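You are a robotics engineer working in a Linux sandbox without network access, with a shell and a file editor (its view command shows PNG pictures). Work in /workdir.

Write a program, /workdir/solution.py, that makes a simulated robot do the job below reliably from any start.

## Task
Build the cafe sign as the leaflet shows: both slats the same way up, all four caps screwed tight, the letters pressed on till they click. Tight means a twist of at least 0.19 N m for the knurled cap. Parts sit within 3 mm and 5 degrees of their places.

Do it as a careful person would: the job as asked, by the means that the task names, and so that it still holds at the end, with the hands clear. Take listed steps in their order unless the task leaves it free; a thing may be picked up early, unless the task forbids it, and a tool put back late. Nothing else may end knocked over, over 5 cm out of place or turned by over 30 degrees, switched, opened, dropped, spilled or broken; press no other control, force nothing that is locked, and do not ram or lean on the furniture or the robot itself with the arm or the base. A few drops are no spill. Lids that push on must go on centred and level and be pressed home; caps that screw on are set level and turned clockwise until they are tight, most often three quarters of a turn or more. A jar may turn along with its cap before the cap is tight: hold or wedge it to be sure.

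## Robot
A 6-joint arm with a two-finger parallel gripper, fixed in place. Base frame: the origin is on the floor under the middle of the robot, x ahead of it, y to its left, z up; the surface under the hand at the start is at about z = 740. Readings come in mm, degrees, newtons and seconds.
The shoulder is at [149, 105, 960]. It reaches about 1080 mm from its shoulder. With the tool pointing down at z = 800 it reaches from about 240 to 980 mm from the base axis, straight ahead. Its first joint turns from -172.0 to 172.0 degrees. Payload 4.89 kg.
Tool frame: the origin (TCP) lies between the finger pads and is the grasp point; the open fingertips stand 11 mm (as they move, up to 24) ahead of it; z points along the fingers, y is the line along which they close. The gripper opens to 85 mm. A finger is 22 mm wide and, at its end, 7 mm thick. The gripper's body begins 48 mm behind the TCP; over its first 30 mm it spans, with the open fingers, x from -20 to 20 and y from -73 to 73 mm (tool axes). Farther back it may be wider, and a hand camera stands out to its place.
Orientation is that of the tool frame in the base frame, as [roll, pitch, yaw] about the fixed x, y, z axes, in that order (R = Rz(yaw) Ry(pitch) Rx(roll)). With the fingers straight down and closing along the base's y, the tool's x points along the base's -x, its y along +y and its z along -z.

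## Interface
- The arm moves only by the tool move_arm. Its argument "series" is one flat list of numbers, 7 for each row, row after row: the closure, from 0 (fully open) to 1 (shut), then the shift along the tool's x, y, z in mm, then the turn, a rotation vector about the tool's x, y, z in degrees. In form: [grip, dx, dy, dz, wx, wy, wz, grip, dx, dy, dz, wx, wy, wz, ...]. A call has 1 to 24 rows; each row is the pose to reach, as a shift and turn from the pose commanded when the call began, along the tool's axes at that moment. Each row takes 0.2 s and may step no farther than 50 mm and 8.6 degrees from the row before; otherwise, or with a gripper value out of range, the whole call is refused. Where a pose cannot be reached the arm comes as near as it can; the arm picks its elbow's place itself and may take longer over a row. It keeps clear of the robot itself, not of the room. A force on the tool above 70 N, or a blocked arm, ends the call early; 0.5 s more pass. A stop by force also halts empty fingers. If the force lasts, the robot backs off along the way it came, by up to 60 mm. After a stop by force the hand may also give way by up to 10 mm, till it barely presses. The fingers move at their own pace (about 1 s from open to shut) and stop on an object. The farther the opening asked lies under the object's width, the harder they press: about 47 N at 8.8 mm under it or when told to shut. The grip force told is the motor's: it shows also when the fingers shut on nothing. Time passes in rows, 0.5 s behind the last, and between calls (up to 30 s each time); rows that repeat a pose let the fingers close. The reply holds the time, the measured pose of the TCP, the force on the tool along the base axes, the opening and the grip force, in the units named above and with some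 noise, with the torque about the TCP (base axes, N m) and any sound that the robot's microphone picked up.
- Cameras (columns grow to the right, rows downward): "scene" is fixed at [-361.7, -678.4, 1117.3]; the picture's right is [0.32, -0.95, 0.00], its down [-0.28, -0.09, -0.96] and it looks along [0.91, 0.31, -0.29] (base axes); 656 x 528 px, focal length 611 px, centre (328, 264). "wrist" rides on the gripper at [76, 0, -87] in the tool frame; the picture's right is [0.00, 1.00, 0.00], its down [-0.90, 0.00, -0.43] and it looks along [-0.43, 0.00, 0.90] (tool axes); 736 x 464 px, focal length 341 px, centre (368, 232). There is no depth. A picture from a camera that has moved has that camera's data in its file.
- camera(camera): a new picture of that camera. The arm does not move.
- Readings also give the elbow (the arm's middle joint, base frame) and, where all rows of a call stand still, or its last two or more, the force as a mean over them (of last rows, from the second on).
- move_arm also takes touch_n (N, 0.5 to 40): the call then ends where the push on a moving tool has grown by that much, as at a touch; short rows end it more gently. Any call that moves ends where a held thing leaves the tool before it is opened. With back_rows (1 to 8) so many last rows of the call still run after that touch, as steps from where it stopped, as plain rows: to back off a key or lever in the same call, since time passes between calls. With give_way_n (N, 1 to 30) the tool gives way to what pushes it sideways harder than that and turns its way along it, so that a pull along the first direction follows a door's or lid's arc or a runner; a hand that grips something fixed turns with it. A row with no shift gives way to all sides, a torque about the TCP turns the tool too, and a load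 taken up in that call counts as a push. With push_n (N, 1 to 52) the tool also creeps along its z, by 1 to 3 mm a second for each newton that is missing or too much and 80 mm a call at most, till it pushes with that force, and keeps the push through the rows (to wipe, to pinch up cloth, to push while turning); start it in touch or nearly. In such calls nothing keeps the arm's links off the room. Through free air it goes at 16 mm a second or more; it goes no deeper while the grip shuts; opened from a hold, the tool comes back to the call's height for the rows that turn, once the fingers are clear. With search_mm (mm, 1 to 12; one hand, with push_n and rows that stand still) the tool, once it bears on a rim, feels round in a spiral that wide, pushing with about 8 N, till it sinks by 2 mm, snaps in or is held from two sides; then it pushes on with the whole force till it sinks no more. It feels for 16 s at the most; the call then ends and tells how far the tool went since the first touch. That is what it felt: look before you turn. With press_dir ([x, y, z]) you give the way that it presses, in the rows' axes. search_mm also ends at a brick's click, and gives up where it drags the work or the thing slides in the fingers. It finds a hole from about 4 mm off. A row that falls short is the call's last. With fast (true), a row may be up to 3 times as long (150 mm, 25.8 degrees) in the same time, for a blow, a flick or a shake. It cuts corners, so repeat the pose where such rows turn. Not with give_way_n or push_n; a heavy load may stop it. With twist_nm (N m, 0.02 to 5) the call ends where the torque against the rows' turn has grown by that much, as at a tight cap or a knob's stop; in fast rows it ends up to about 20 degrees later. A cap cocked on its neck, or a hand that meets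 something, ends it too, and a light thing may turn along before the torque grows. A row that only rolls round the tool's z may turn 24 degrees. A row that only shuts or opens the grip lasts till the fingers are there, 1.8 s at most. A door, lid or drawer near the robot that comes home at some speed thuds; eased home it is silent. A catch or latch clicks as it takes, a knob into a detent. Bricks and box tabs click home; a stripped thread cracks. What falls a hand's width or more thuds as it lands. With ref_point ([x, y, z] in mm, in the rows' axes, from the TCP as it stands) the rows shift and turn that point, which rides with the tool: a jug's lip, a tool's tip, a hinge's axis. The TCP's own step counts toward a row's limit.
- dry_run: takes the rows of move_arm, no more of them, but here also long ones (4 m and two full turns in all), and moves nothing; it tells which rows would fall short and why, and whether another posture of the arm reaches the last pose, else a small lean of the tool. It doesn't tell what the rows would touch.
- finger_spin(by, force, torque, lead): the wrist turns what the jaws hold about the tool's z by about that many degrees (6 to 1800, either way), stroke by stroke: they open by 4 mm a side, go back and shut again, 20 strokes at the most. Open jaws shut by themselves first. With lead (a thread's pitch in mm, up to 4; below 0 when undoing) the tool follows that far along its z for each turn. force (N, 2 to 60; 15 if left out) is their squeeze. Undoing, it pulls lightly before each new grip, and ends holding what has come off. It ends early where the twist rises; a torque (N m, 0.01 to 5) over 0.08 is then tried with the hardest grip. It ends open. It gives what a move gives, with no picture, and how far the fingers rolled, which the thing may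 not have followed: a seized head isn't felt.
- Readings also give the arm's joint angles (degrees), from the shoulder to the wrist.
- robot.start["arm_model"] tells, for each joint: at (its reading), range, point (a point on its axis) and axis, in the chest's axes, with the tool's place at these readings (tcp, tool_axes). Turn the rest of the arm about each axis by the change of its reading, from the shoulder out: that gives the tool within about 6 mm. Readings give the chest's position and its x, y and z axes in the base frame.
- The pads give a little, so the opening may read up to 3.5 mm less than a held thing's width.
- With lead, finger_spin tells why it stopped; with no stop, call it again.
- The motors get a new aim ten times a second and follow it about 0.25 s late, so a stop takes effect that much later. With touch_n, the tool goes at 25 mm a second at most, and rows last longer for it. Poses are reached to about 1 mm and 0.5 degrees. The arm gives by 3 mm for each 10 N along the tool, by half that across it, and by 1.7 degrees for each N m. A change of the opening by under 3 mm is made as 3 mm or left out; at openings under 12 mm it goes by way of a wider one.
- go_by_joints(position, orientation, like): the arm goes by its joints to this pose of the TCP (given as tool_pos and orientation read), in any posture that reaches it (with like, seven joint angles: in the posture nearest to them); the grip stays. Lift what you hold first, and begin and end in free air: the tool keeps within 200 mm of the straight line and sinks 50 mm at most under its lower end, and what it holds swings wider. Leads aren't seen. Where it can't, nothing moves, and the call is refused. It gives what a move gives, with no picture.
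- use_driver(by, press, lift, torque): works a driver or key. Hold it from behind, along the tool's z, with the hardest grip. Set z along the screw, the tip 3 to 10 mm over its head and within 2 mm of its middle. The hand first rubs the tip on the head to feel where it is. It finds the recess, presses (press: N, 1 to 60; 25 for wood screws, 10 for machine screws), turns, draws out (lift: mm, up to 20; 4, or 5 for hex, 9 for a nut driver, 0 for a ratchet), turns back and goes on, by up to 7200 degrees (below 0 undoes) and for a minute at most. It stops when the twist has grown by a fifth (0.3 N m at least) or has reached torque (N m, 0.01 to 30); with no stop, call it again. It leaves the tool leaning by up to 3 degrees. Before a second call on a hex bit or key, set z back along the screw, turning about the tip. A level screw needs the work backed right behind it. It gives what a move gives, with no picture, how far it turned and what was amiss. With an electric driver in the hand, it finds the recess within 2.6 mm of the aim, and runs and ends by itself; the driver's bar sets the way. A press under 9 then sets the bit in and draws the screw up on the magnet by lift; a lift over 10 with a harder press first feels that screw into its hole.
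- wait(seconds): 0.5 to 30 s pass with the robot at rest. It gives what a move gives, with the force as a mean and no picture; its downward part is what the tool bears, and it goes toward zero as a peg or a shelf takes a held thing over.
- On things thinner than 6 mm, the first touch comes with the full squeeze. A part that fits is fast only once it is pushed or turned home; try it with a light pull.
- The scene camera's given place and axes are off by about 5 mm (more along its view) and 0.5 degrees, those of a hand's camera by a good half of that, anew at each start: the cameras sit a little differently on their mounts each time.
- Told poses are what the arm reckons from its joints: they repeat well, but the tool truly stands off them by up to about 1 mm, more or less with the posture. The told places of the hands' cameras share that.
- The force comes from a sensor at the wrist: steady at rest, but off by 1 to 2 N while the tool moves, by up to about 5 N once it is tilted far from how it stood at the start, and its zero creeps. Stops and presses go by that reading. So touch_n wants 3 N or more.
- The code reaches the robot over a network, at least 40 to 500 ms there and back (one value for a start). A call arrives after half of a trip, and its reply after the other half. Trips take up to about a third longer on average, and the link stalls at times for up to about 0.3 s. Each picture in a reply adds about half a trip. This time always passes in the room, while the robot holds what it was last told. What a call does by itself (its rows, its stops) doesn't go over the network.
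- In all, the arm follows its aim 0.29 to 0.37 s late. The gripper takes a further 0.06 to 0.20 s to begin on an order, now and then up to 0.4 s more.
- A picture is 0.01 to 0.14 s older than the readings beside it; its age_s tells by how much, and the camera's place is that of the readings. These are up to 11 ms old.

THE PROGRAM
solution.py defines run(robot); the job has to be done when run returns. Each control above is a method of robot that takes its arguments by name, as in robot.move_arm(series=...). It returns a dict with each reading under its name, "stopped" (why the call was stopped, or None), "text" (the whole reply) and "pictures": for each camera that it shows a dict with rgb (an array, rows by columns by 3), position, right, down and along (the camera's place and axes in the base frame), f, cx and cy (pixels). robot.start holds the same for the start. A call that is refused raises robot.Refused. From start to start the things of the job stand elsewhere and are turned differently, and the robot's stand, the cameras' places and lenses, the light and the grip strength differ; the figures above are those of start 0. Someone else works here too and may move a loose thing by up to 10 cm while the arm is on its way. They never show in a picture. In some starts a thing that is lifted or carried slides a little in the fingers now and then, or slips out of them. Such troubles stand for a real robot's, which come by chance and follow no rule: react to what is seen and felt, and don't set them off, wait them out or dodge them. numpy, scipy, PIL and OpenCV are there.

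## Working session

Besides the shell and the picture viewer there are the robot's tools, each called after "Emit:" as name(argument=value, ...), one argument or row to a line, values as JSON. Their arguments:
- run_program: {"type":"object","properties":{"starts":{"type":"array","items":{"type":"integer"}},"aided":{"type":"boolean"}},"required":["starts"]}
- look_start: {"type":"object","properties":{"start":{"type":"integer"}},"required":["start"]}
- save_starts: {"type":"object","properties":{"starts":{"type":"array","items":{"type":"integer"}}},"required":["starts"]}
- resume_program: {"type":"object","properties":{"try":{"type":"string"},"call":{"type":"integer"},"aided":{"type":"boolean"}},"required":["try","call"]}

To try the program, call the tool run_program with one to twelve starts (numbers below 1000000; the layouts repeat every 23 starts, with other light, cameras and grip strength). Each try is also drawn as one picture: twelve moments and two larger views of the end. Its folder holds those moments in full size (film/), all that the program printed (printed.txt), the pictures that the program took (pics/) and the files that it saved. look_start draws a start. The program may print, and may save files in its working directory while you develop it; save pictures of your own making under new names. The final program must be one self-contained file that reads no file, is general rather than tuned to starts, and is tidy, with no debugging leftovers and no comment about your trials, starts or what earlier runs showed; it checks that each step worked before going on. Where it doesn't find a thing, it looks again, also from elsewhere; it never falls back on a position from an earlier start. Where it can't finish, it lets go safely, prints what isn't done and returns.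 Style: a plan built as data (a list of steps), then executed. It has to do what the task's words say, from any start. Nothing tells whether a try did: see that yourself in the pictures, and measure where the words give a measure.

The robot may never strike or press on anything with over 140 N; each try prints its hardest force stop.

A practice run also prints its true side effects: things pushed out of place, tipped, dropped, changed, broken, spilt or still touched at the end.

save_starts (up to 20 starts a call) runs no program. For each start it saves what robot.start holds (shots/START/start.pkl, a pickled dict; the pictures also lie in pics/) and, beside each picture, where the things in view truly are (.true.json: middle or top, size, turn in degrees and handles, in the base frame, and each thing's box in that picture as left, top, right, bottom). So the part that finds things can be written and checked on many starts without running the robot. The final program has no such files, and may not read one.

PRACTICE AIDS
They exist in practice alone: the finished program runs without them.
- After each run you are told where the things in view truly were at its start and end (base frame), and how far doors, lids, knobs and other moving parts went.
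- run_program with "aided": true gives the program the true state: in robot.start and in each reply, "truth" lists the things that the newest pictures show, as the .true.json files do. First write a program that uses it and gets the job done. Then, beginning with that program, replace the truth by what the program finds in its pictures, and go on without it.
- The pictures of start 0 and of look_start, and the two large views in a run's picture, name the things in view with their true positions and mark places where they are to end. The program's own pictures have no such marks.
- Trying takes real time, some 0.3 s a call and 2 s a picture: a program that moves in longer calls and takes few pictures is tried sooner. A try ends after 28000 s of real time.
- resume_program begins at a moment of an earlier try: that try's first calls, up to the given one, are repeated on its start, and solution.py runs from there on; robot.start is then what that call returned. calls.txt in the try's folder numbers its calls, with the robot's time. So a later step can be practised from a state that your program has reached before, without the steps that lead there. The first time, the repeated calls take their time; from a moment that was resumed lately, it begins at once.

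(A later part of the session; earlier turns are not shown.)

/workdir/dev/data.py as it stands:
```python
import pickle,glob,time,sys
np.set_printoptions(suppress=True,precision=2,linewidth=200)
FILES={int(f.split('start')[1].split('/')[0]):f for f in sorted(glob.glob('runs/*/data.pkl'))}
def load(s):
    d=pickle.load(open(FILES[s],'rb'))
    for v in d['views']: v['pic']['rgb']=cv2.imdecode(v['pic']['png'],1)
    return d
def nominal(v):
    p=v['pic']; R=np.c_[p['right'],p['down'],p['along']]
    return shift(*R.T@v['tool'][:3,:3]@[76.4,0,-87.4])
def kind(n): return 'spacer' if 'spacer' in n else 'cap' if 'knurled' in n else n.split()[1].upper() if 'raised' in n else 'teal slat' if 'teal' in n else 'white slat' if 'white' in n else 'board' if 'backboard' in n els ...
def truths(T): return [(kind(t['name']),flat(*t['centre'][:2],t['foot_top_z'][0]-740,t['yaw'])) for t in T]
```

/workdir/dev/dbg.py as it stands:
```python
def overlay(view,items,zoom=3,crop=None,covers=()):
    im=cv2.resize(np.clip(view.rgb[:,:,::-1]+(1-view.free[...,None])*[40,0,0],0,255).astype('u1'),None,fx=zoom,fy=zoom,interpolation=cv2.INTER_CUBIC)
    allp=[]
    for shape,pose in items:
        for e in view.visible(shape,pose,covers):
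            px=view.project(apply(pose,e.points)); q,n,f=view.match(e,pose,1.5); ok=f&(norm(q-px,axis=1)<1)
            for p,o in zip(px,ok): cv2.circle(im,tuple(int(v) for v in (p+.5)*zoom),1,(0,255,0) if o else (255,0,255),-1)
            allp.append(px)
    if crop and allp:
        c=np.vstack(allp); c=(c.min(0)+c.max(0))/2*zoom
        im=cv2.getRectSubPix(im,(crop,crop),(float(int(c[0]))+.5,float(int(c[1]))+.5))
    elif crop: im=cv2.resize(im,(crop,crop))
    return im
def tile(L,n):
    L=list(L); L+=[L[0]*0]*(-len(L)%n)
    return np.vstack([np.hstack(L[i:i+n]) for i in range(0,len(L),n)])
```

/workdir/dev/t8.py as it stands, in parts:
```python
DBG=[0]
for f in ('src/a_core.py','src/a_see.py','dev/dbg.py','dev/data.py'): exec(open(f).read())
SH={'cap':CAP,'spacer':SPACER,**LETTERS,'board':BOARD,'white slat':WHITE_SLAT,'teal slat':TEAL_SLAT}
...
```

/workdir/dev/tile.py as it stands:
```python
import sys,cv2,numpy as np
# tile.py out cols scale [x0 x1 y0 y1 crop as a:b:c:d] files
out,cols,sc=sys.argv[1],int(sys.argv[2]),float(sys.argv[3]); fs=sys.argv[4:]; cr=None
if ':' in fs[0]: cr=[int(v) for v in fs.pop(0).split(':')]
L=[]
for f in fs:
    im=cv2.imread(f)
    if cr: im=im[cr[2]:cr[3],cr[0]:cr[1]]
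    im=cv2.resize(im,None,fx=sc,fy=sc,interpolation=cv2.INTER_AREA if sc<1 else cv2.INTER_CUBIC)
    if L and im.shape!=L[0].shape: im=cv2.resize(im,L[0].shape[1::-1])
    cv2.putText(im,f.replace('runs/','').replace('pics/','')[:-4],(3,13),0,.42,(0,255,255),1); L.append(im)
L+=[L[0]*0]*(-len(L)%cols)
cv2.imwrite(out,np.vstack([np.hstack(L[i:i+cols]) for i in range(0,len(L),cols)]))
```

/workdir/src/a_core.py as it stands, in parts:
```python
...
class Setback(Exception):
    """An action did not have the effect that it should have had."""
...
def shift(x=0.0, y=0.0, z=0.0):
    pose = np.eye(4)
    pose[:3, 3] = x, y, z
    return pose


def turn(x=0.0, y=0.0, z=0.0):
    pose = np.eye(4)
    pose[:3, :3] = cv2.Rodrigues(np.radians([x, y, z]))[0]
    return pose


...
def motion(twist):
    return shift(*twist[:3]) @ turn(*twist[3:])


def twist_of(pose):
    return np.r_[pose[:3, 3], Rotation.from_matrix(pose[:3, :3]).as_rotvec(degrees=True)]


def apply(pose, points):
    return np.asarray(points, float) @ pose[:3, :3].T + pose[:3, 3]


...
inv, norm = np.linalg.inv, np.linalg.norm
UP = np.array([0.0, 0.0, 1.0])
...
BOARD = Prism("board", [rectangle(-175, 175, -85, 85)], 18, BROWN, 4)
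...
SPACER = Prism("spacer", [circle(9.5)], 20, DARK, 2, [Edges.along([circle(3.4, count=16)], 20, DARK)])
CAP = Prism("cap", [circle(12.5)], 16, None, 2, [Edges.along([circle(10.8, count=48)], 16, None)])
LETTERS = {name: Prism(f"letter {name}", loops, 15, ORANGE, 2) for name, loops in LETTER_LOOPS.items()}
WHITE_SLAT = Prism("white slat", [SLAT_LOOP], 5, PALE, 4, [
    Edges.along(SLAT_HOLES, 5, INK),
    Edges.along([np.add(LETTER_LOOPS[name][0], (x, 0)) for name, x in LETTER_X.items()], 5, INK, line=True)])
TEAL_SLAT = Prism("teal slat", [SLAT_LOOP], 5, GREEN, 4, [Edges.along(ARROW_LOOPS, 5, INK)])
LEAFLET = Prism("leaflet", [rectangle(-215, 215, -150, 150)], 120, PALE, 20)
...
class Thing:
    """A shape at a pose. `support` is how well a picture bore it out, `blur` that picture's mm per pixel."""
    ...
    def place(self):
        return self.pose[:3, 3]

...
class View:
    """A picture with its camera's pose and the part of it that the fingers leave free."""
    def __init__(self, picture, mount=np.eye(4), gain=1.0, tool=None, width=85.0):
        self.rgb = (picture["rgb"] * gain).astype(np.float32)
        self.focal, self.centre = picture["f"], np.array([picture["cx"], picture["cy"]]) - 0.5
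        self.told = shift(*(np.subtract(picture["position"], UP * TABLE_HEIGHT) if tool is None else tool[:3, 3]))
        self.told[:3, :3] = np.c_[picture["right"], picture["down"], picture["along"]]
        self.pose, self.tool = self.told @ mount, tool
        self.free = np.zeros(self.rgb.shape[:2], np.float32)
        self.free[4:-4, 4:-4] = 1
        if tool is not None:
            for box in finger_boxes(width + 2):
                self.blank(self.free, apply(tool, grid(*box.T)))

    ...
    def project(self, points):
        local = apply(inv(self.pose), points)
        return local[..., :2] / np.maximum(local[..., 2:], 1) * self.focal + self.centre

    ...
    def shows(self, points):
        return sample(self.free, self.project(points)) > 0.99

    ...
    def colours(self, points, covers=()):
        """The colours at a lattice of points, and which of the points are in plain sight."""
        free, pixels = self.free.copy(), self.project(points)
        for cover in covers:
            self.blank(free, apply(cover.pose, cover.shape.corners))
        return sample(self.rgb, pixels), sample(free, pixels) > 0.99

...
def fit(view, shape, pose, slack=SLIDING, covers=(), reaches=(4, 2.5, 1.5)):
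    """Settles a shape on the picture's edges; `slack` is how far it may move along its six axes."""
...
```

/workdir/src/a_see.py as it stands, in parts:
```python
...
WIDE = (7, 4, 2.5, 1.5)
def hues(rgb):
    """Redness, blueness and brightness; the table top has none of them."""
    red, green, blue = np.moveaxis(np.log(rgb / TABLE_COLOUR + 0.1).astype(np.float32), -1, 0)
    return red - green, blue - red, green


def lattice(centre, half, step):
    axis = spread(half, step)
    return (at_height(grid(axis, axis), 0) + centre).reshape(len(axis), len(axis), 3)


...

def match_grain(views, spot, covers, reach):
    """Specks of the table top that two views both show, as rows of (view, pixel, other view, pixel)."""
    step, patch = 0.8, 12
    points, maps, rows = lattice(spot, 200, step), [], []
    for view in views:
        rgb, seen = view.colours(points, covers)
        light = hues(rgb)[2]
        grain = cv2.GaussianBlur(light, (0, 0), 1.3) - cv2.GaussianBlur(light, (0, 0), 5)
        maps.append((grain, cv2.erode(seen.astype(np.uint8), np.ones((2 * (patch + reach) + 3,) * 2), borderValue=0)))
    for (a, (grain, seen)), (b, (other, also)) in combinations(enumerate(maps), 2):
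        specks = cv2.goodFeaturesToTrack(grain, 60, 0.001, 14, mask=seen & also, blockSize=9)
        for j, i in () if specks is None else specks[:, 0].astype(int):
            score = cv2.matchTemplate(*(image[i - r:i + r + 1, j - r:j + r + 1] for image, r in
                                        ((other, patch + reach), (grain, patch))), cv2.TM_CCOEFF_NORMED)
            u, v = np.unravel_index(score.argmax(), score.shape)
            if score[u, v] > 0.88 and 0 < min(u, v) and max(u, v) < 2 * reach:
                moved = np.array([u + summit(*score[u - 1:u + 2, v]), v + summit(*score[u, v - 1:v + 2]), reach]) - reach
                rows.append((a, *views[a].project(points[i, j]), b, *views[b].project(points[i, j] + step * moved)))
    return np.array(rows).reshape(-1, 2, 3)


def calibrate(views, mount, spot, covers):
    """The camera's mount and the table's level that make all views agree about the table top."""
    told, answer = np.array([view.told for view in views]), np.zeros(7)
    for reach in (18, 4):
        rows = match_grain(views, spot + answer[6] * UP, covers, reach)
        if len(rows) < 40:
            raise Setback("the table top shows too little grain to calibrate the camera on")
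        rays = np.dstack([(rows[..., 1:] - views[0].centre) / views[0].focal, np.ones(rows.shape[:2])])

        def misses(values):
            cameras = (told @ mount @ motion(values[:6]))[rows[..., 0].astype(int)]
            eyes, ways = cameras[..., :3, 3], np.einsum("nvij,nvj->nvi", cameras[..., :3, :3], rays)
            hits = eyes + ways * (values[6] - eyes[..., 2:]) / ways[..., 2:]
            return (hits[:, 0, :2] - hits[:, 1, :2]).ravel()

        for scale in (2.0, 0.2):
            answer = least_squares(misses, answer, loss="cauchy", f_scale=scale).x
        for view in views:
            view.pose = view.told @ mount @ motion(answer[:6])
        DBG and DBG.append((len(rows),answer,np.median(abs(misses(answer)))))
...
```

```bash
cd /workdir; cat > dev/t9.py <<'E'
DBG=[0]
for f in ('src/a_core.py','src/a_see.py','dev/dbg.py','dev/data.py'): exec(open(f).read())
SH={'cap':CAP,'spacer':SPACER,**LETTERS,'board':BOARD,'white slat':WHITE_SLAT,'teal slat':TEAL_SLAT}
for s in (13,10,4):
    d=load(s); T=truths(d['things']); M=nominal(d['views'][1]); W=d['views'][7:14]
    V=[View(v['pic'],M,1.,v['tool'],v['width']) for v in W]
    cov=[Thing(SH[k],p) for k,p in T if k in SH]; spot=V[2].tool[:3,3]*[1,1,0]
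    try: calibrate(V,M,spot,cov)
    except Setback: pass
    rows=match_grain(V,spot,cov,4); rays=np.dstack([(rows[...,1:]-V[0].centre)/V[0].focal,np.ones(rows.shape[:2])]); I=rows[...,0].astype(int)
    off=np.array([v['pic']['position']-UP*740-(w.told@M)[:3,3] for v,w in zip(W,V)]); print(s,'told cam - anchored\n',(off-off.mean(0)).T, off.mean(0))
    for mode in ('anchor','told'):
      told=np.array([v.told@M for v in V])
      if mode=='told': told[:,:3,3]+=off
      def res(x):
        C=told@motion(x[:6]); C[:,:3,3]+=x[9:].reshape(-1,3); C=C[I]; e=C[...,:3,3]-spot; w=np.einsum('nvij,nvj->nvi',C[...,:3,:3],rays); n=np.r_[np.radians(x[7:9]),1]
        h=e+w*((x[6]-e@n)/(w@n))[...,None]; return np.r_[(h[:,0,:2]-h[:,1,:2]).ravel(),np.repeat(x[9:],25)*.05]
      for free in (range(7),range(9),range(30)):
        free=list(free)
        def f(y): x=np.zeros(30); x[free]=y; return res(x)
        r=least_squares(f,np.r_[DBG[-1][1],np.zeros(23)][free],loss='cauchy',f_scale=.2); print(mode,r.x[:9],np.median(abs(r.fun[:-525])).round(3))
      print(r.x[9:].reshape(-1,3).T)
E
python3 dev/t9.py
```

```text
13 told cam - anchored
 [[-0.19 -0.44  0.09  0.36 -0.1   0.16  0.12]
 [-0.45  0.63 -0.07  0.33 -0.04 -0.29 -0.1 ]
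 [-0.43 -0.33  0.11  0.38 -0.04  0.14  0.17]] [-1.14  1.38  0.26]
anchor [-2.15  1.59  5.28  0.06  0.07  0.07  0.08] 0.351
anchor [-2.26  1.73  5.21  0.08  0.11 -0.04  0.1  -0.05  0.14] 0.34
anchor [ -0.15 -34.28 247.37   0.1    0.09  -0.06  -2.17  -0.02   0.19] 0.001
[[-0.34  0.1  -0.01 -0.06  0.3  -0.03  0.05]
 [-0.44  0.53 -1.41  0.32  0.9  -0.5   0.49]
 [29.21  0.3  48.92 -0.48 -0.05 -1.3  29.33]]
told [-2.23  2.27  4.26  0.15  0.07 -0.    1.21] 0.344
told [-2.29  2.14  4.38  0.11  0.09 -0.03  1.18 -0.12  0.13] 0.316
told [ -0.27 -33.99 246.46   0.1    0.1   -0.08  -1.04  -0.03   0.2 ] 0.001
[[-0.33  0.18 -0.08 -0.07  0.14  0.16  0.  ]
 [-0.14  0.29 -1.22  0.31  0.88 -0.56  0.38]
 [29.56  0.71 48.74 -0.8  -0.07 -1.41 29.08]]
10 told cam - anchored
 [[ 0.   -0.07  0.34  0.13 -0.1  -0.21 -0.09]
 [ 0.1   0.58 -0.51 -0.   -0.12 -0.35  0.3 ]
 [-0.11 -0.02  0.07  0.08 -0.    0.08 -0.1 ]] [-0.56  1.28 -0.13]
anchor [-1.33 -1.22 -0.89 -0.13 -0.47 -0.11  0.09] 0.272
anchor [-1.13 -1.3  -0.77 -0.14 -0.53  0.01 -0.08  0.11 -0.19] 0.247
anchor [ -0.18 -32.9  244.3   -0.17  -0.39  -0.16   0.12   0.16  -0.06] 0.003
[[-0.12 -0.82  0.39 -0.15 -0.08  0.54  0.22]
 [ 0.89 -0.61  0.64 -0.49 -0.16 -0.42  0.18]
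 [28.91 -0.43 48.73 -0.23 -0.32 -0.44 29.7 ]]
told [ 0.04 -0.85 -0.36 -0.08 -0.79  0.22  0.53] 0.387
told [-0.31 -0.95  0.02 -0.1  -0.72  0.24  0.37  0.18 -0.28] 0.335
told [  0.05 -32.59 243.73  -0.17  -0.39  -0.16   0.61   0.15  -0.06] 0.003
[[-0.08 -0.71  0.11  0.   -0.1   0.72  0.06]
 [ 1.08 -0.9   1.01 -0.47 -0.29 -0.39  0.04]
 [29.01 -0.42 48.65 -0.28 -0.28 -0.44 29.78]]
4 told cam - anchored
 [[-0.04 -0.2  -0.03  0.26 -0.31  0.24  0.08]
 [ 0.14 -0.03  0.02  0.12 -0.06 -0.11 -0.07]
 [-0.04  0.09  0.17 -0.14 -0.06  0.13 -0.15]] [ 1.6  -0.53  0.22]
anchor [-1.28 -0.92  3.77  0.07 -0.27  0.45  0.3 ] 0.261
anchor [-1.27 -0.96  3.83  0.06 -0.28  0.46  0.23 -0.08 -0.05] 0.262
anchor [ -0.03 -32.55 244.72   0.07  -0.16   0.27   0.33  -0.11  -0.05] 0.002
[[-0.65 -0.01 -0.07  0.39 -0.17  0.19  0.3 ]
 [ 0.03 -0.55  0.15 -0.3   1.1  -1.15  0.72]
 [30.48 -0.74 49.72 -0.63 -0.04 -0.02 28.78]]
told [-1.42 -0.79  4.3   0.06 -0.23  0.37  1.15] 0.254
told [-1.39 -0.83  4.31  0.05 -0.24  0.39  1.05 -0.12 -0.06] 0.243
told [ -0.07 -32.31 244.23   0.07  -0.16   0.28   1.06  -0.11  -0.05] 0.002
[[-0.6   0.03 -0.07  0.3  -0.05  0.1   0.27]
 [-0.17 -0.36  0.15 -0.26  1.07 -1.21  0.77]
 [30.48 -0.81 49.5  -0.48  0.02 -0.15 28.9 ]]
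```

```bash
cd /workdir; python3 - <<'E'
s=open('src/a_see.py').read()
s=s.replace("            return (hits[:, 0, :2] - hits[:, 1, :2]).ravel()","            return (200 * (hits[:, 0, :2] - hits[:, 1, :2]) / (eyes - hits)[..., 2:].mean(1)).ravel()")
open('src/a_see.py','w').write(s)
E
cat > dev/t9.py <<'E'
DBG=[0]
for f in ('src/a_core.py','src/a_see.py','dev/dbg.py','dev/data.py'): exec(open(f).read())
SH={'cap':CAP,'spacer':SPACER,**LETTERS,'board':BOARD,'white slat':WHITE_SLAT,'teal slat':TEAL_SLAT}
for s in (13,10,4,9):
    d=load(s); T=truths(d['things']); M=nominal(d['views'][1]); W=d['views'][7:14]
    V=[View(v['pic'],M,1.,v['tool'],v['width']) for v in W]
    cov=[Thing(SH[k],p) for k,p in T if k in SH]; spot=V[2].tool[:3,3]*[1,1,0]
    try: calibrate(V,M,spot,cov)
    except Setback: pass
    rows=match_grain(V,spot,cov,4); rays=np.dstack([(rows[...,1:]-V[0].centre)/V[0].focal,np.ones(rows.shape[:2])]); I=rows[...,0].astype(int)
    off=np.array([v['pic']['position']-UP*740-(w.told@M)[:3,3] for v,w in zip(W,V)]); off-=off.mean(0)
    X=[inv(v.tool)@v.told for v in V]; print(s,'axes vs tool',np.array([twist_of(inv(X[2])@x)[3:] for x in X]).T.round(2).tolist())
    told=np.array([v.told@M for v in V])
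    def res(x):
        C=told@motion(x[:6]); C[:,:3,3]+=x[10:31].reshape(-1,3)+x[9]*off
        for k in range(7): C[k,:3,:3]=turn(*x[31+3*k:34+3*k])[:3,:3]@C[k,:3,:3]
        C=C[I]; e=C[...,:3,3]-spot; w=np.einsum('nvij,nvj->nvi',C[...,:3,:3],rays); n=np.r_[np.radians(x[7:9]),1]
        h=e+w*((x[6]-e@n)/(w@n))[...,None]; return np.r_[(200*(h[:,0,:2]-h[:,1,:2])/(e-h)[...,2:].mean(1)).ravel(),np.repeat(x[10:31],25)*.03,np.repeat(x[31:],25)*.2]
    for free in (range(7),[*range(7),9],[*range(7),*range(10,31)],[*range(7),*range(10,52)]):
        free=list(free)
        def f(y): x=np.zeros(52); x[free]=y; return res(x)
        r=least_squares(f,np.r_[DBG[-1][1],np.zeros(45)][free],loss='cauchy',f_scale=.2); print(r.x[:8],np.median(abs(r.fun[:-1050])).round(3))
    print(r.x[7:].reshape(2,-1,3).transpose(0,2,1).reshape(6,7)); print(off.T)
E
python3 dev/t9.py
```

```text
13 axes vs tool [[0.2, 0.16, -0.0, 0.08, -0.03, -0.03, 0.12], [0.1, -0.06, 0.0, -0.01, -0.02, 0.03, 0.1], [0.04, -0.04, 0.0, -0.03, 0.02, 0.03, 0.09]]
[-2.16  1.58  4.98  0.04  0.08  0.05  0.1 ] 0.364
[-2.21  2.02  4.44  0.11  0.08 -0.    0.57  0.56] 0.351
[-1.74  1.84  4.37  0.1  -0.03  0.15 -0.08 -0.12] 0.298
[-2.    2.24  3.    0.12  0.06  0.01  0.35 -0.17] 0.263
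[[-0.17 -0.02 -0.04  0.12  0.06 -0.12  0.18]
 [ 0.07 -0.33 -0.1   0.34  0.23 -0.27  0.07]
 [ 0.05 -0.83 -0.1   0.42  0.13  0.15  0.16]
 [ 0.04  0.22  0.    0.04 -0.03  0.07  0.04]
 [-0.02  0.04  0.05  0.06  0.03  0.04  0.11]
 [ 0.02  0.04 -0.03 -0.05  0.01 -0.02  0.04]]
[[-0.19 -0.44  0.09  0.36 -0.1   0.16  0.12]
 [-0.45  0.63 -0.07  0.33 -0.04 -0.29 -0.1 ]
 [-0.43 -0.33  0.11  0.38 -0.04  0.14  0.17]]
10 axes vs tool [[-0.02, -0.07, -0.0, 0.03, -0.08, 0.1, 0.09], [-0.24, -0.11, 0.0, 0.01, 0.02, -0.05, -0.1], [-0.07, -0.04, -0.0, 0.01, -0.05, -0.05, -0.1]]
[-1.32 -1.21 -0.98 -0.13 -0.47 -0.12  0.11] 0.264
[-1.39 -1.25 -0.91 -0.14 -0.46 -0.13  0.07 -0.07] 0.266
[-1.73 -1.63 -0.92 -0.22 -0.39 -0.22 -0.04 -0.02] 0.222
[-1.56 -1.44 -0.2  -0.17 -0.46 -0.19  0.06 -0.07] 0.206
[[-0.07 -0.45 -0.11 -0.02  0.49 -0.23  0.39]
 [ 0.23  0.16  0.1  -0.16 -0.29 -0.08  0.04]
 [-0.05  0.2  -0.06 -0.17  0.1  -0.18  0.17]
 [-0.21 -0.13 -0.09 -0.04 -0.01 -0.06 -0.11]
 [-0.06 -0.07 -0.1  -0.05  0.08 -0.14 -0.02]
 [ 0.02 -0.04 -0.   -0.   -0.02  0.03 -0.  ]]
[[ 0.   -0.07  0.34  0.13 -0.1  -0.21 -0.09]
 [ 0.1   0.58 -0.51 -0.   -0.12 -0.35  0.3 ]
 [-0.11 -0.02  0.07  0.08 -0.    0.08 -0.1 ]]
4 axes vs tool [[-0.05, 0.01, -0.0, -0.01, 0.0, -0.05, -0.08], [0.08, 0.02, 0.0, -0.02, 0.01, 0.0, 0.04], [-0.03, 0.05, 0.0, -0.01, -0.06, -0.04, 0.01]]
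[-1.3  -0.88  3.53  0.07 -0.27  0.46  0.28] 0.256
[-1.43 -0.8   3.96  0.06 -0.23  0.37  0.75  0.77] 0.245
[-1.6  -0.81  3.35  0.08 -0.17  0.31  0.34 -0.03] 0.195
[-1.53 -0.73  3.56  0.13 -0.18  0.34  0.28 -0.24] 0.173
[[-0.24  0.22 -0.33 -0.23 -0.05  0.22  0.4 ]
 [ 0.44 -0.05 -0.24  0.14 -0.06 -0.1  -0.13]
 [-0.14 -0.11  0.05  0.02 -0.03  0.13  0.08]
 [-0.06  0.02  0.04 -0.02  0.01 -0.08  0.01]
 [ 0.05  0.13  0.02  0.06  0.03  0.07  0.2 ]
 [ 0.03  0.    0.02 -0.01 -0.02  0.01 -0.04]]
[[-0.04 -0.2  -0.03  0.26 -0.31  0.24  0.08]
 [ 0.14 -0.03  0.02  0.12 -0.06 -0.11 -0.07]
 [-0.04  0.09  0.17 -0.14 -0.06  0.13 -0.15]]
9 axes vs tool [[-0.02, 0.05, -0.0, 0.07, 0.0, 0.0, -0.07], [0.03, -0.02, 0.0, -0.04, -0.05, -0.04, -0.06], [0.03, 0.07, -0.0, 0.04, 0.09, -0.04, -0.01]]
[-1.9  -0.15 -4.61 -0.03  0.2  -0.11  0.04] 0.222
[-1.76 -0.17 -4.13 -0.02  0.17 -0.08  0.15  0.35] 0.21
[-1.84 -0.05 -4.24  0.01  0.18 -0.07 -0.04 -0.  ] 0.187
[-1.73 -0.26 -3.73 -0.01  0.15 -0.04 -0.27 -0.06] 0.173
[[-0.06  0.17 -0.01  0.05 -0.11 -0.03 -0.01]
 [ 0.05 -0.1   0.02  0.14 -0.01 -0.01 -0.1 ]
 [ 0.13  0.15  0.02 -0.21  0.11 -0.03 -0.16]
 [-0.01 -0.03  0.02 -0.01  0.04  0.03  0.02]
 [-0.04 -0.04 -0.03 -0.04 -0.07  0.   -0.04]
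 [ 0.01  0.03 -0.01 -0.01 -0.   -0.02 -0.  ]]
[[-0.16 -0.12  0.31  0.38 -0.08 -0.02 -0.31]
 [-0.09  0.24  0.09  0.4   0.17 -0.55 -0.27]
 [ 0.02 -0.04  0.15 -0.1   0.11 -0.07 -0.06]]
```

```bash
cd /workdir; python3 - <<'E'
s=open('src/a_see.py').read()
i=s.index('def match_grain')
s=s[:i]+'''def match_grain(views, spot, covers, reach):
    """Specks of the table top that two views show: those views, both pixels, and how sharp the match is."""
    step, patch = 0.8, 12
    points, maps = lattice(spot, 200, step), []
    for view in views:
        rgb, seen = view.colours(points, covers)
        light = hues(rgb)[2]
        grain = cv2.GaussianBlur(light, (0, 0), 1.3) - cv2.GaussianBlur(light, (0, 0), 5)
        maps.append((grain, cv2.erode(seen.astype(np.uint8), np.ones((2 * (patch + reach) + 9,) * 2), borderValue=0)))
    for (a, (grain, seen)), (b, (other, also)) in combinations(enumerate(maps), 2):
        specks = cv2.goodFeaturesToTrack(grain, 60, 0.001, 14, mask=seen & also, blockSize=9)
        for j, i in () if specks is None else specks[:, 0].astype(int):
            score = cv2.matchTemplate(*(image[i - r:i + r + 1, j - r:j + r + 1] for image, r in
                                        ((other, patch + reach), (grain, patch))), cv2.TM_CCOEFF_NORMED)
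            u, v = np.unravel_index(score.argmax(), score.shape)
            if score[u, v] < 0.85 or min(u, v) == 0 or max(u, v) == 2 * reach:
                continue
            slope = np.array(np.gradient(score[u - 1:u + 2, v - 1:v + 2], edge_order=2))
            bend, axes = np.linalg.eigh(-np.array(np.gradient(slope, axis=(1, 2)))[..., 1, 1])
            if bend[0] > 0.004:
                moved = np.r_[[u - reach, v - reach] + axes @ (slope[:, 1, 1] @ axes / bend), 0] * step
                yield ((a, b), (views[a].project(points[i, j]), views[b].project(points[i, j] + moved)),
                       axes * np.sqrt(bend / (1.02 - score[u, v])))


def calibrate(views, mount, spot, covers):
    """The camera's mount and the table's level that make all views agree about the table top."""
    told, answer = np.array([view.told for view in views]), np.zeros(7)
    for reach in (16, 4):
        specks = list(match_grain(views, spot + answer[6] * UP, covers, reach))
        if len(specks) < 40:
            raise Setback("the table top shows too little grain to calibrate the camera on")
        pairs, pixels, weights = map(np.array, zip(*specks))
        rays = np.dstack([(pixels - views[0].centre) / views[0].focal, np.ones(pairs.shape)])

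        def misses(values):
            cameras = (told @ mount @ motion(values[:6]))[pairs]
            eyes, ways = cameras[..., :3, 3], np.einsum("nvij,nvj->nvi", cameras[..., :3, :3], rays)
            hits = eyes + ways * (values[6] - eyes[..., 2:]) / ways[..., 2:]
            apart = 200 * (hits[:, 0, :2] - hits[:, 1, :2]) / (eyes - hits)[..., 2:].mean(1)
            return np.einsum("ni,nij->nj", apart, weights).ravel()

        for scale in (2.0, 0.25):
            answer = least_squares(misses, answer, loss="cauchy", f_scale=scale).x
        for view in views:
            view.pose = view.told @ mount @ motion(answer[:6])
        DBG and DBG.append((len(specks),answer,np.median(abs(misses(answer)))))
    if np.median(abs(misses(answer))) > 0.5:
        raise Setback("the views of the table top do not agree")
    return mount @ motion(answer[:6]), answer[6]
'''
open('src/a_see.py','w').write(s)
E
cat >> dev/t8.py <<'E'
E={}
for s in sorted(FILES):
    d=load(s); T=truths(d['things']); M,z,gain=C[s]
    V=[View(v['pic'],M,gain,shift(z=-z)@v['tool'],v['width']) for v in d['views']]; O={}
    for n,v in enumerate(V[7:]):
        for i,(k,p) in enumerate(T):
            if k in SH and SH[k].small and v.shows(apply(p,SH[k].corners)).all():
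                t=fit(v,SH[k],p,reaches=WIDE)
                if t.blur<.85: O.setdefault(i,[]).append(t.place[:2]-p[:2,3]); E.setdefault(k+' sup',[]).append(t.support); E.setdefault(k+' z',[]).append(fit(v,SH[k],t.pose,(9,9,9,0,0,5),reaches=(2,1.5)).place[2])
    for i,o in O.items():
        if len(o)>2: E.setdefault(T[i][0]+' dev',[]).extend(norm(o-np.mean(o,0),axis=1))
for k in sorted(E): print(k,len(E[k]),np.percentile(E[k],[0,5,25,50,75,95,100]))
E
python3 dev/t8.py
```

```text
0 139 170 [-1.05  1.18  4.43  0.31  0.08  0.39 -0.6 ] 0.17 1s
1 185 206 [ 1.24 -1.44  4.51 -0.06 -0.39  0.18  0.22] 0.2 1s
2 202 219 [-0.59  2.26 -5.49  0.13  0.08 -0.3   0.58] 0.17 1s
4 827 783 [-1.72 -0.68  3.4   0.1  -0.16  0.37  0.58] 0.18 1s
5 442 473 [ 0.78 -0.58 -0.63  0.23  0.02  0.15 -0.15] 0.18 1s
7 784 668 [ 1.1  -1.44 -5.84  0.06  0.15  0.2   0.17] 0.14 1s
8 781 751 [-4.48 -0.68  3.01 -0.16  0.08 -0.12  0.07] 0.15 1s
9 851 784 [-1.83 -0.12 -4.54 -0.03  0.19 -0.12  0.05] 0.15 1s
10 646 620 [-1.21 -1.24 -0.99 -0.14 -0.5  -0.04  0.08] 0.18 1s
11 373 327 [-0.82 -0.6   1.69 -0.07 -0.2  -0.01 -0.26] 0.18 1s
13 1080 1026 [-1.75  1.43  5.78  0.04 -0.03  0.18 -0.14] 0.2 1s
14 1126 1008 [-2.43  0.    2.08 -0.23 -0.07 -0.3  -0.82] 0.28 1s
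17 652 681 [ 0.64  0.98  1.86 -0.06 -0.12 -0.25 -0.31] 0.15 1s
19 1081 1013 [ 2.17 -0.12 -5.47  0.08 -0.15 -0.31 -0.29] 0.21 1s
21 904 823 [ 1.34  1.03  2.42  0.12  0.2   0.26 -0.5 ] 0.17 1s
22 178 309 [ 0.86 -0.72  7.32 -0.14 -0.23 -0.11 -0.95] 0.18 1s
A dev 29 [0.02 0.04 0.15 0.29 0.49 0.87 1.03]
A sup 41 [0.79 0.84 0.89 0.96 0.98 1.   1.  ]
A z 41 [-3.04 -2.7  -1.93 -1.36 -0.94 -0.53 -0.4 ]
C dev 17 [0.02 0.03 0.12 0.27 0.32 0.83 0.92]
C sup 31 [0.81 0.83 0.88 0.93 0.97 1.   1.  ]
C z 31 [-3.02 -2.94 -2.31 -1.51 -1.04 -0.09  0.41]
E dev 28 [0.02 0.09 0.18 0.27 0.39 0.73 0.79]
E sup 46 [0.72 0.8  0.91 0.93 0.96 1.   1.  ]
E z 46 [-3.62 -2.81 -1.69 -1.18 -0.52  0.01  0.48]
F dev 38 [0.04 0.11 0.18 0.28 0.4  0.66 0.89]
F sup 47 [0.78 0.82 0.92 0.96 0.99 1.   1.  ]
F z 47 [-4.7  -3.49 -2.28 -1.62 -1.09  0.06  0.86]
cap dev 148 [0.03 0.07 0.13 0.25 0.39 0.64 1.13]
cap sup 197 [0.65 0.72 0.85 0.94 0.98 1.   1.  ]
cap z 197 [-4.8  -3.73 -2.72 -1.78 -0.73  3.09  6.29]
spacer dev 169 [0.   0.05 0.12 0.22 0.36 0.65 0.85]
spacer sup 215 [0.81 0.93 1.   1.   1.   1.   1.  ]
spacer z 215 [-6.34 -3.89 -2.81 -2.06 -1.27 -0.37  0.79]
```

```bash
cd /workdir; for r in 009 010 011; do echo == $r; sed -n '/^def run/,$p' runs/${r}_start3/solution.py | cut -c1-260; done; ls runs/009_start3 runs/011_start3 | grep hover | tr '\n' ' '; python3 dev/tile.py dev/a.jpg 3 0.42 $(ls runs/009_start3/*hover*.jpg | sed -n '1p;4p;5p') $(ls runs/011_start3/*hover*.jpg | head -2) runs/012_start3/o011_Fhover.jpg
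```

```text
== 009
def run(robot):
    s=P(robot); a=s.a; B=s.T('backboard')[0]
    sp=s.T('spacer')
    for k,(x,y) in enumerate(ST):
        p=shift(*sp[k][:3,3]); H=s.pick(SPACER,p,grasp(19,4),19,f'sp{k}')
        rel=flat(x,y,18,-yaw_of(B)); H,B=s.align(SPACER,H,BOARD,B,rel,37,f'sp{k}')
        a.slide(-39*UP,3,touch_n=5); s.say('down')
        a.set_opening(32); a.slide(45*UP)
    cov=[]
    for nm,sh,y in (('white',WHITE_SLAT,40),('teal',TEAL_SLAT,-40)):
        a.opening=85; s.go(B@flat(0,0,160,90)@HAND_DOWN); v=s.look(); B,sc=fit(v,BOARD,B,covers=cov); print('board',twist_of(B),sc)
        p=s.T(nm)[0]; H=s.pick(sh,p,grasp(52,-6),52,nm)
        rel=shift(0,y,38); H,B=s.align(sh,H,BOARD,B,rel,18,nm,cov,(0,0,3,0,0,0)); B[2,3]=0
        a.slide(-22*UP,3,touch_n=5); s.say('down'); print(twist_of(inv(B@rel)@a.pose@H))
        a.set_opening(64); a.slide(45*UP); cov.append((sh,B@rel))
== 010
def run(robot):
    s=P(robot); a=s.a; B=s.T('backboard')[0]
    sp=s.T('spacer')
    for k,(x,y) in enumerate(ST):
        p=shift(*sp[k][:3,3]); H=s.pick(SPACER,p,grasp(19,4),19,f'sp{k}')
        rel=flat(x,y,18,-yaw_of(B)); H,B=s.align(SPACER,H,BOARD,B,rel,37,f'sp{k}')
        a.slide(-39*UP,3,touch_n=5); s.say('down')
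        a.set_opening(32); a.slide(45*UP)
    cov=[]
    for nm,sh,y in (('white',WHITE_SLAT,40),('teal',TEAL_SLAT,-40)):
        a.opening=85; s.go(B@flat(0,0,160,90)@HAND_DOWN); v=s.look(); B,sc=fit(v,BOARD,B,covers=cov); print('board',twist_of(B),sc)
        p=s.T(nm)[0]; H=s.pick(sh,p,grasp(52,-6),52,nm)
        rel=shift(0,y,38); H,B=s.align(sh,H,BOARD,B,rel,18,nm,cov,(0,0,3,0,0,0)); B[2,3]=0
        a.slide(-22*UP,3,touch_n=5); s.say('down'); print(twist_of(inv(B@rel)@a.pose@H))
        a.set_opening(64); a.slide(45*UP); cov.append((sh,B@rel))
def run(robot):
    s=P(robot); a=s.a; a.opening=40; B=flat(640.02,97.25,0,-94.61); rel=shift(0,40,38); sh=WHITE_SLAT
    H=HAND_DOWN@shift(-.87,.47,-14.5)
    for d in [(0,0),(.6,0),(1.2,0),(1.8,0),(2.4,0),(-.6,0),(-1.2,0),(1,.6),(1,-.6),(1,-1.2),(0,0)]:
        v=s.look(); q,sc=fit(v,sh,a.pose@H,(3,3,3,2,2,2)); H=inv(a.pose)@q
        a.settle(B@rel@shift(*d,17)@inv(H),.2); e0=twist_of(inv(B@rel)@a.pose@H)
        a.slide(-10*UP,1.5,touch_n=5); print(d,twist_of(HAND_DOWN@H),e0[[0,1,5]],twist_of(inv(B@rel)@a.pose@H)[[0,1,2,5]],a.force,a.reply['wrist_torque'])
        a.slide(UP*(58-(a.pose@H)[2,3]),4,rest=2)
== 011
def run(robot):
    s=P(robot); a=s.a; B=s.T('backboard')[0]
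    cov=[]
    for nm,sh,y in (('white',WHITE_SLAT,40),('teal',TEAL_SLAT,-40)):
        a.opening=85; s.go(B@flat(0,0,160,90)@HAND_DOWN); v=s.look(); B,sc=fit(v,BOARD,B,covers=cov,reaches=(6,4,2.5,1.5)); print('board',twist_of(B),sc)
        p=s.T(nm)[0]; H=s.pick(sh,p,grasp(52,-9),52,nm)
        rel=shift(0,y,38); H,B=s.align(sh,H,BOARD,B,rel,18,nm,cov,(0,0,3,0,0,0)); B[2,3]=0
        a.slide(-22*UP,3,touch_n=5); s.say('down'); print(twist_of(inv(B@rel)@a.pose@H))
        a.set_opening(64); a.slide(45*UP); cov.append((sh,B@rel))
    cp=s.T('cap')
    for k,(x,y) in enumerate(ST[:2]):
        p=shift(*cp[k][:3,3]); H=s.pick(CAP,p,grasp(25,3.5),25,f'cap{k}')
        rel=flat(x,y,43,-yaw_of(B)); H,B=s.align(CAP,H,BOARD,B,rel,12,f'cap{k}',cov)
        a.slide(-14*UP,1.5,touch_n=5); s.say('down'); print(twist_of(inv(B@rel)@a.pose@H))
        for i in range(3):
            a.note(robot.finger_spin(by=1800,force=15,torque=.25,lead=1.0)); s.say('spin'); print(a.reply['time_s'],[(t['centre'],t['yaw'],t['tilt']) for t in s.r.camera(camera='wrist')['truth'] if 'cap' in t['name']][k])
            if i==0 and k==0: print(a.reply['text'])
        a.set_opening(40); a.slide(45*UP)
o003_sp0hover.jpg o006_sp1hover.jpg o009_sp2hover.jpg o012_sp3hover.jpg o016_whitehover.jpg o020_tealhover.jpg o004_whitehover.jpg o008_tealhover.jpg o011_cap0hover.jpg o014_cap1hover.jpg 
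```

View /workdir/dev/a.jpg

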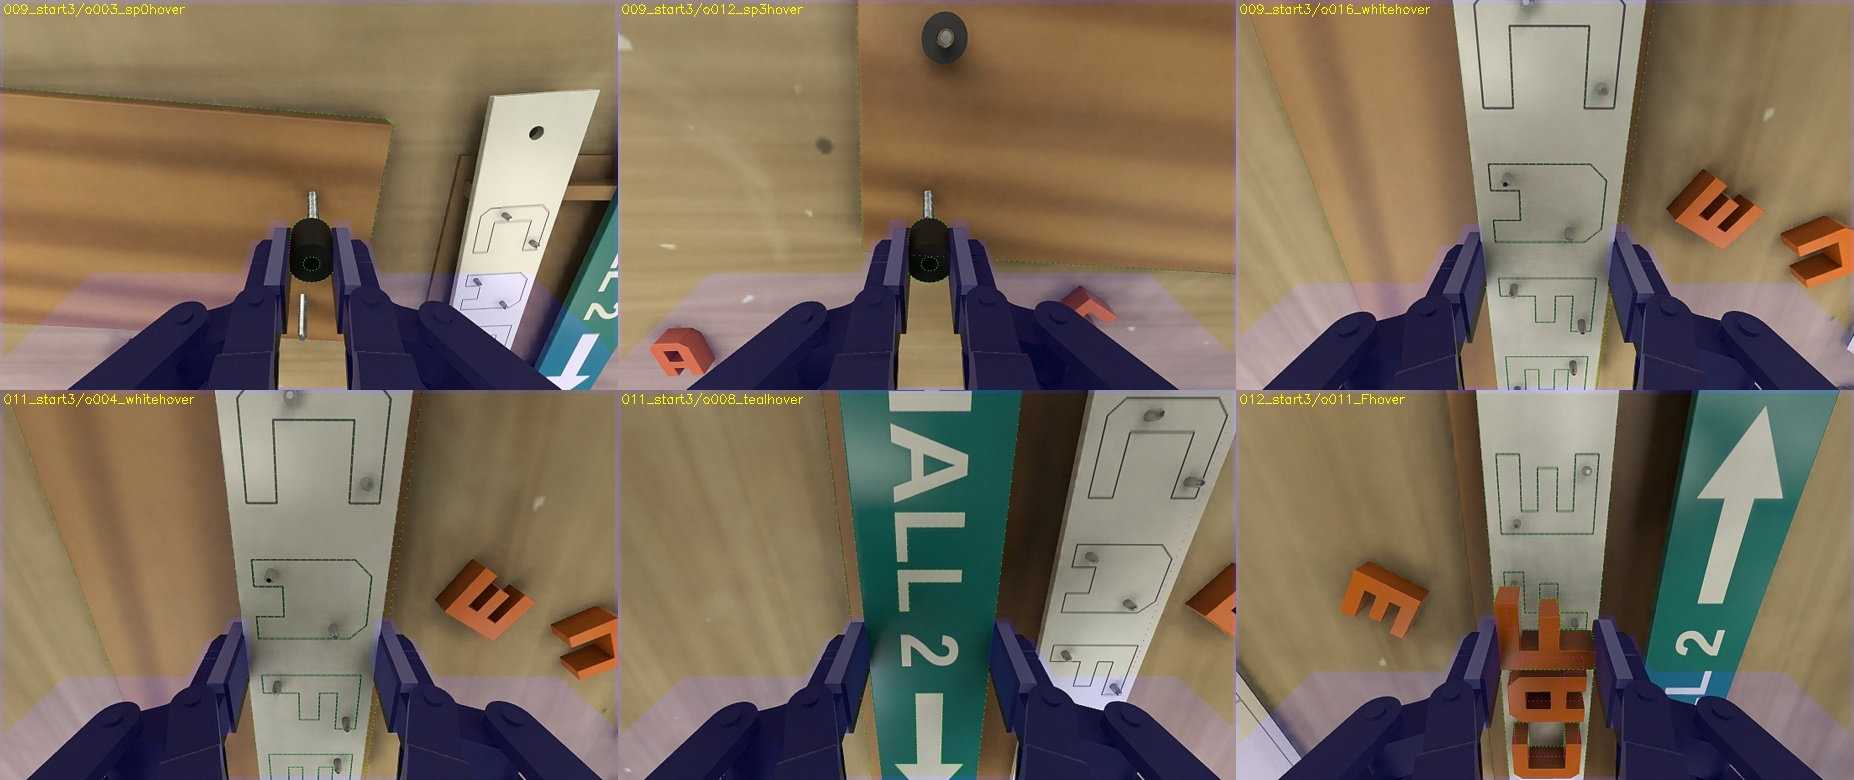

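```bash
cd /workdir; wc -l src/*.py; sed -n '/^def find_small/,/^# ---/p' src/a_see.py; grep -o "heard[^,]*," -r runs/012_start3/printed.txt | head -3; grep -n "spin" runs/011_start3/printed.txt | cut -c1-260 | head -4; head -3 runs/014_start1/calls.txt
```

```text
  393 src/a_core.py
  168 src/a_see.py
  111 src/b_arm.py
  672 total
def find_small(view, covers=(), level=0.0):
    """The spacers, caps and letters that stand on this level."""
    middle = view.on_level(view.centre * [1, 0.6], level + 15)[0]
    points = lattice(middle, 1.3 * view.eye[2], 2)
    rgb, seen = view.colours(points, covers)
    red, blue, light = (hue * seen for hue in hues(rgb))
    ring = disc(40, 2) - np.pad(disc(30, 2), 5)
    wooden = average(seen & (blue < 0.1) & (light > -0.9), ring) > 0.45 * average(seen, ring)
    things = []
    for shape, hue, radius, least in ((None, red, 20, 0.13), (SPACER, blue - light, 8, 0.55), (CAP, blue.clip(0), 10, 0.22)):
        ground = cv2.morphologyEx(cv2.blur(hue, (3, 3)), cv2.MORPH_OPEN, disc(30, 2))
        blobs = average(hue - ground, disc(radius, 2))
        peaks = (blobs >= cv2.dilate(blobs, disc(radius + 8, 2))) & (blobs > least) & wooden & seen
        for i, j in np.argwhere(peaks):
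            pixel = view.project(points[i, j])
            places = [view.on_level(pixel, level + z)[0] - z * UP for z in (15, 10, 5)]
            thing = best(fit(view, shape, shift(*p), reaches=WIDE) for p in places) if shape else read_letter(view, places[0])
            thing.blob=blobs[i,j]
            if (thing.support > (0.7 if shape is SPACER else 0.4) and all(other.distance(thing.place) > 5 for other in things)
                    and view.shows(apply(thing.pose, thing.shape.corners)).mean() > 0.85):
                things.append(thing)
    return things


# ---------------------------------------------------------------- the wrist camera's true seat
18:spin [608.9 233.9  80.8] [-1.2, 0.3, 0.5] [-0.04, -0.17, 0.01] 36.8 0.2  {'mean force': [-1.11, 0.46, 0.45], 'fingers rolled': 1040.0, 'strokes': 7}
34:spin [609.6 234.4  79.3] [-1.1, 0.3, 0.2] [-0.04, -0.16, 0.01] 36.0 0.0 the twist at the wrist rose to the torque asked for {'mean force': [-0.95, 0.22, 0.3], 'fingers rolled': 666.0, 'strokes': 6}
36:spin [609.6 234.5  79.4] [-0.9, 0.3, 0.3] [-0.04, -0.14, 0.01] 36.0 0.1 the twist at the wrist rose to the torque asked for {'mean force': [-0.83, 0.43, 0.29], 'fingers rolled': 0.0, 'strokes': 2}
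43:spin [688.8 228.2  70.8] [-1.1, 0.7, 0.2] [-0.12, -0.15, 0.01] 37.6 0.1  {'mean force': [-1.07, 0.74, 0.39], 'fingers rolled': 1040.0, 'strokes': 7}
1 3.7 s move_arm
2 4.8 s wait
3 4.9 s camera
```

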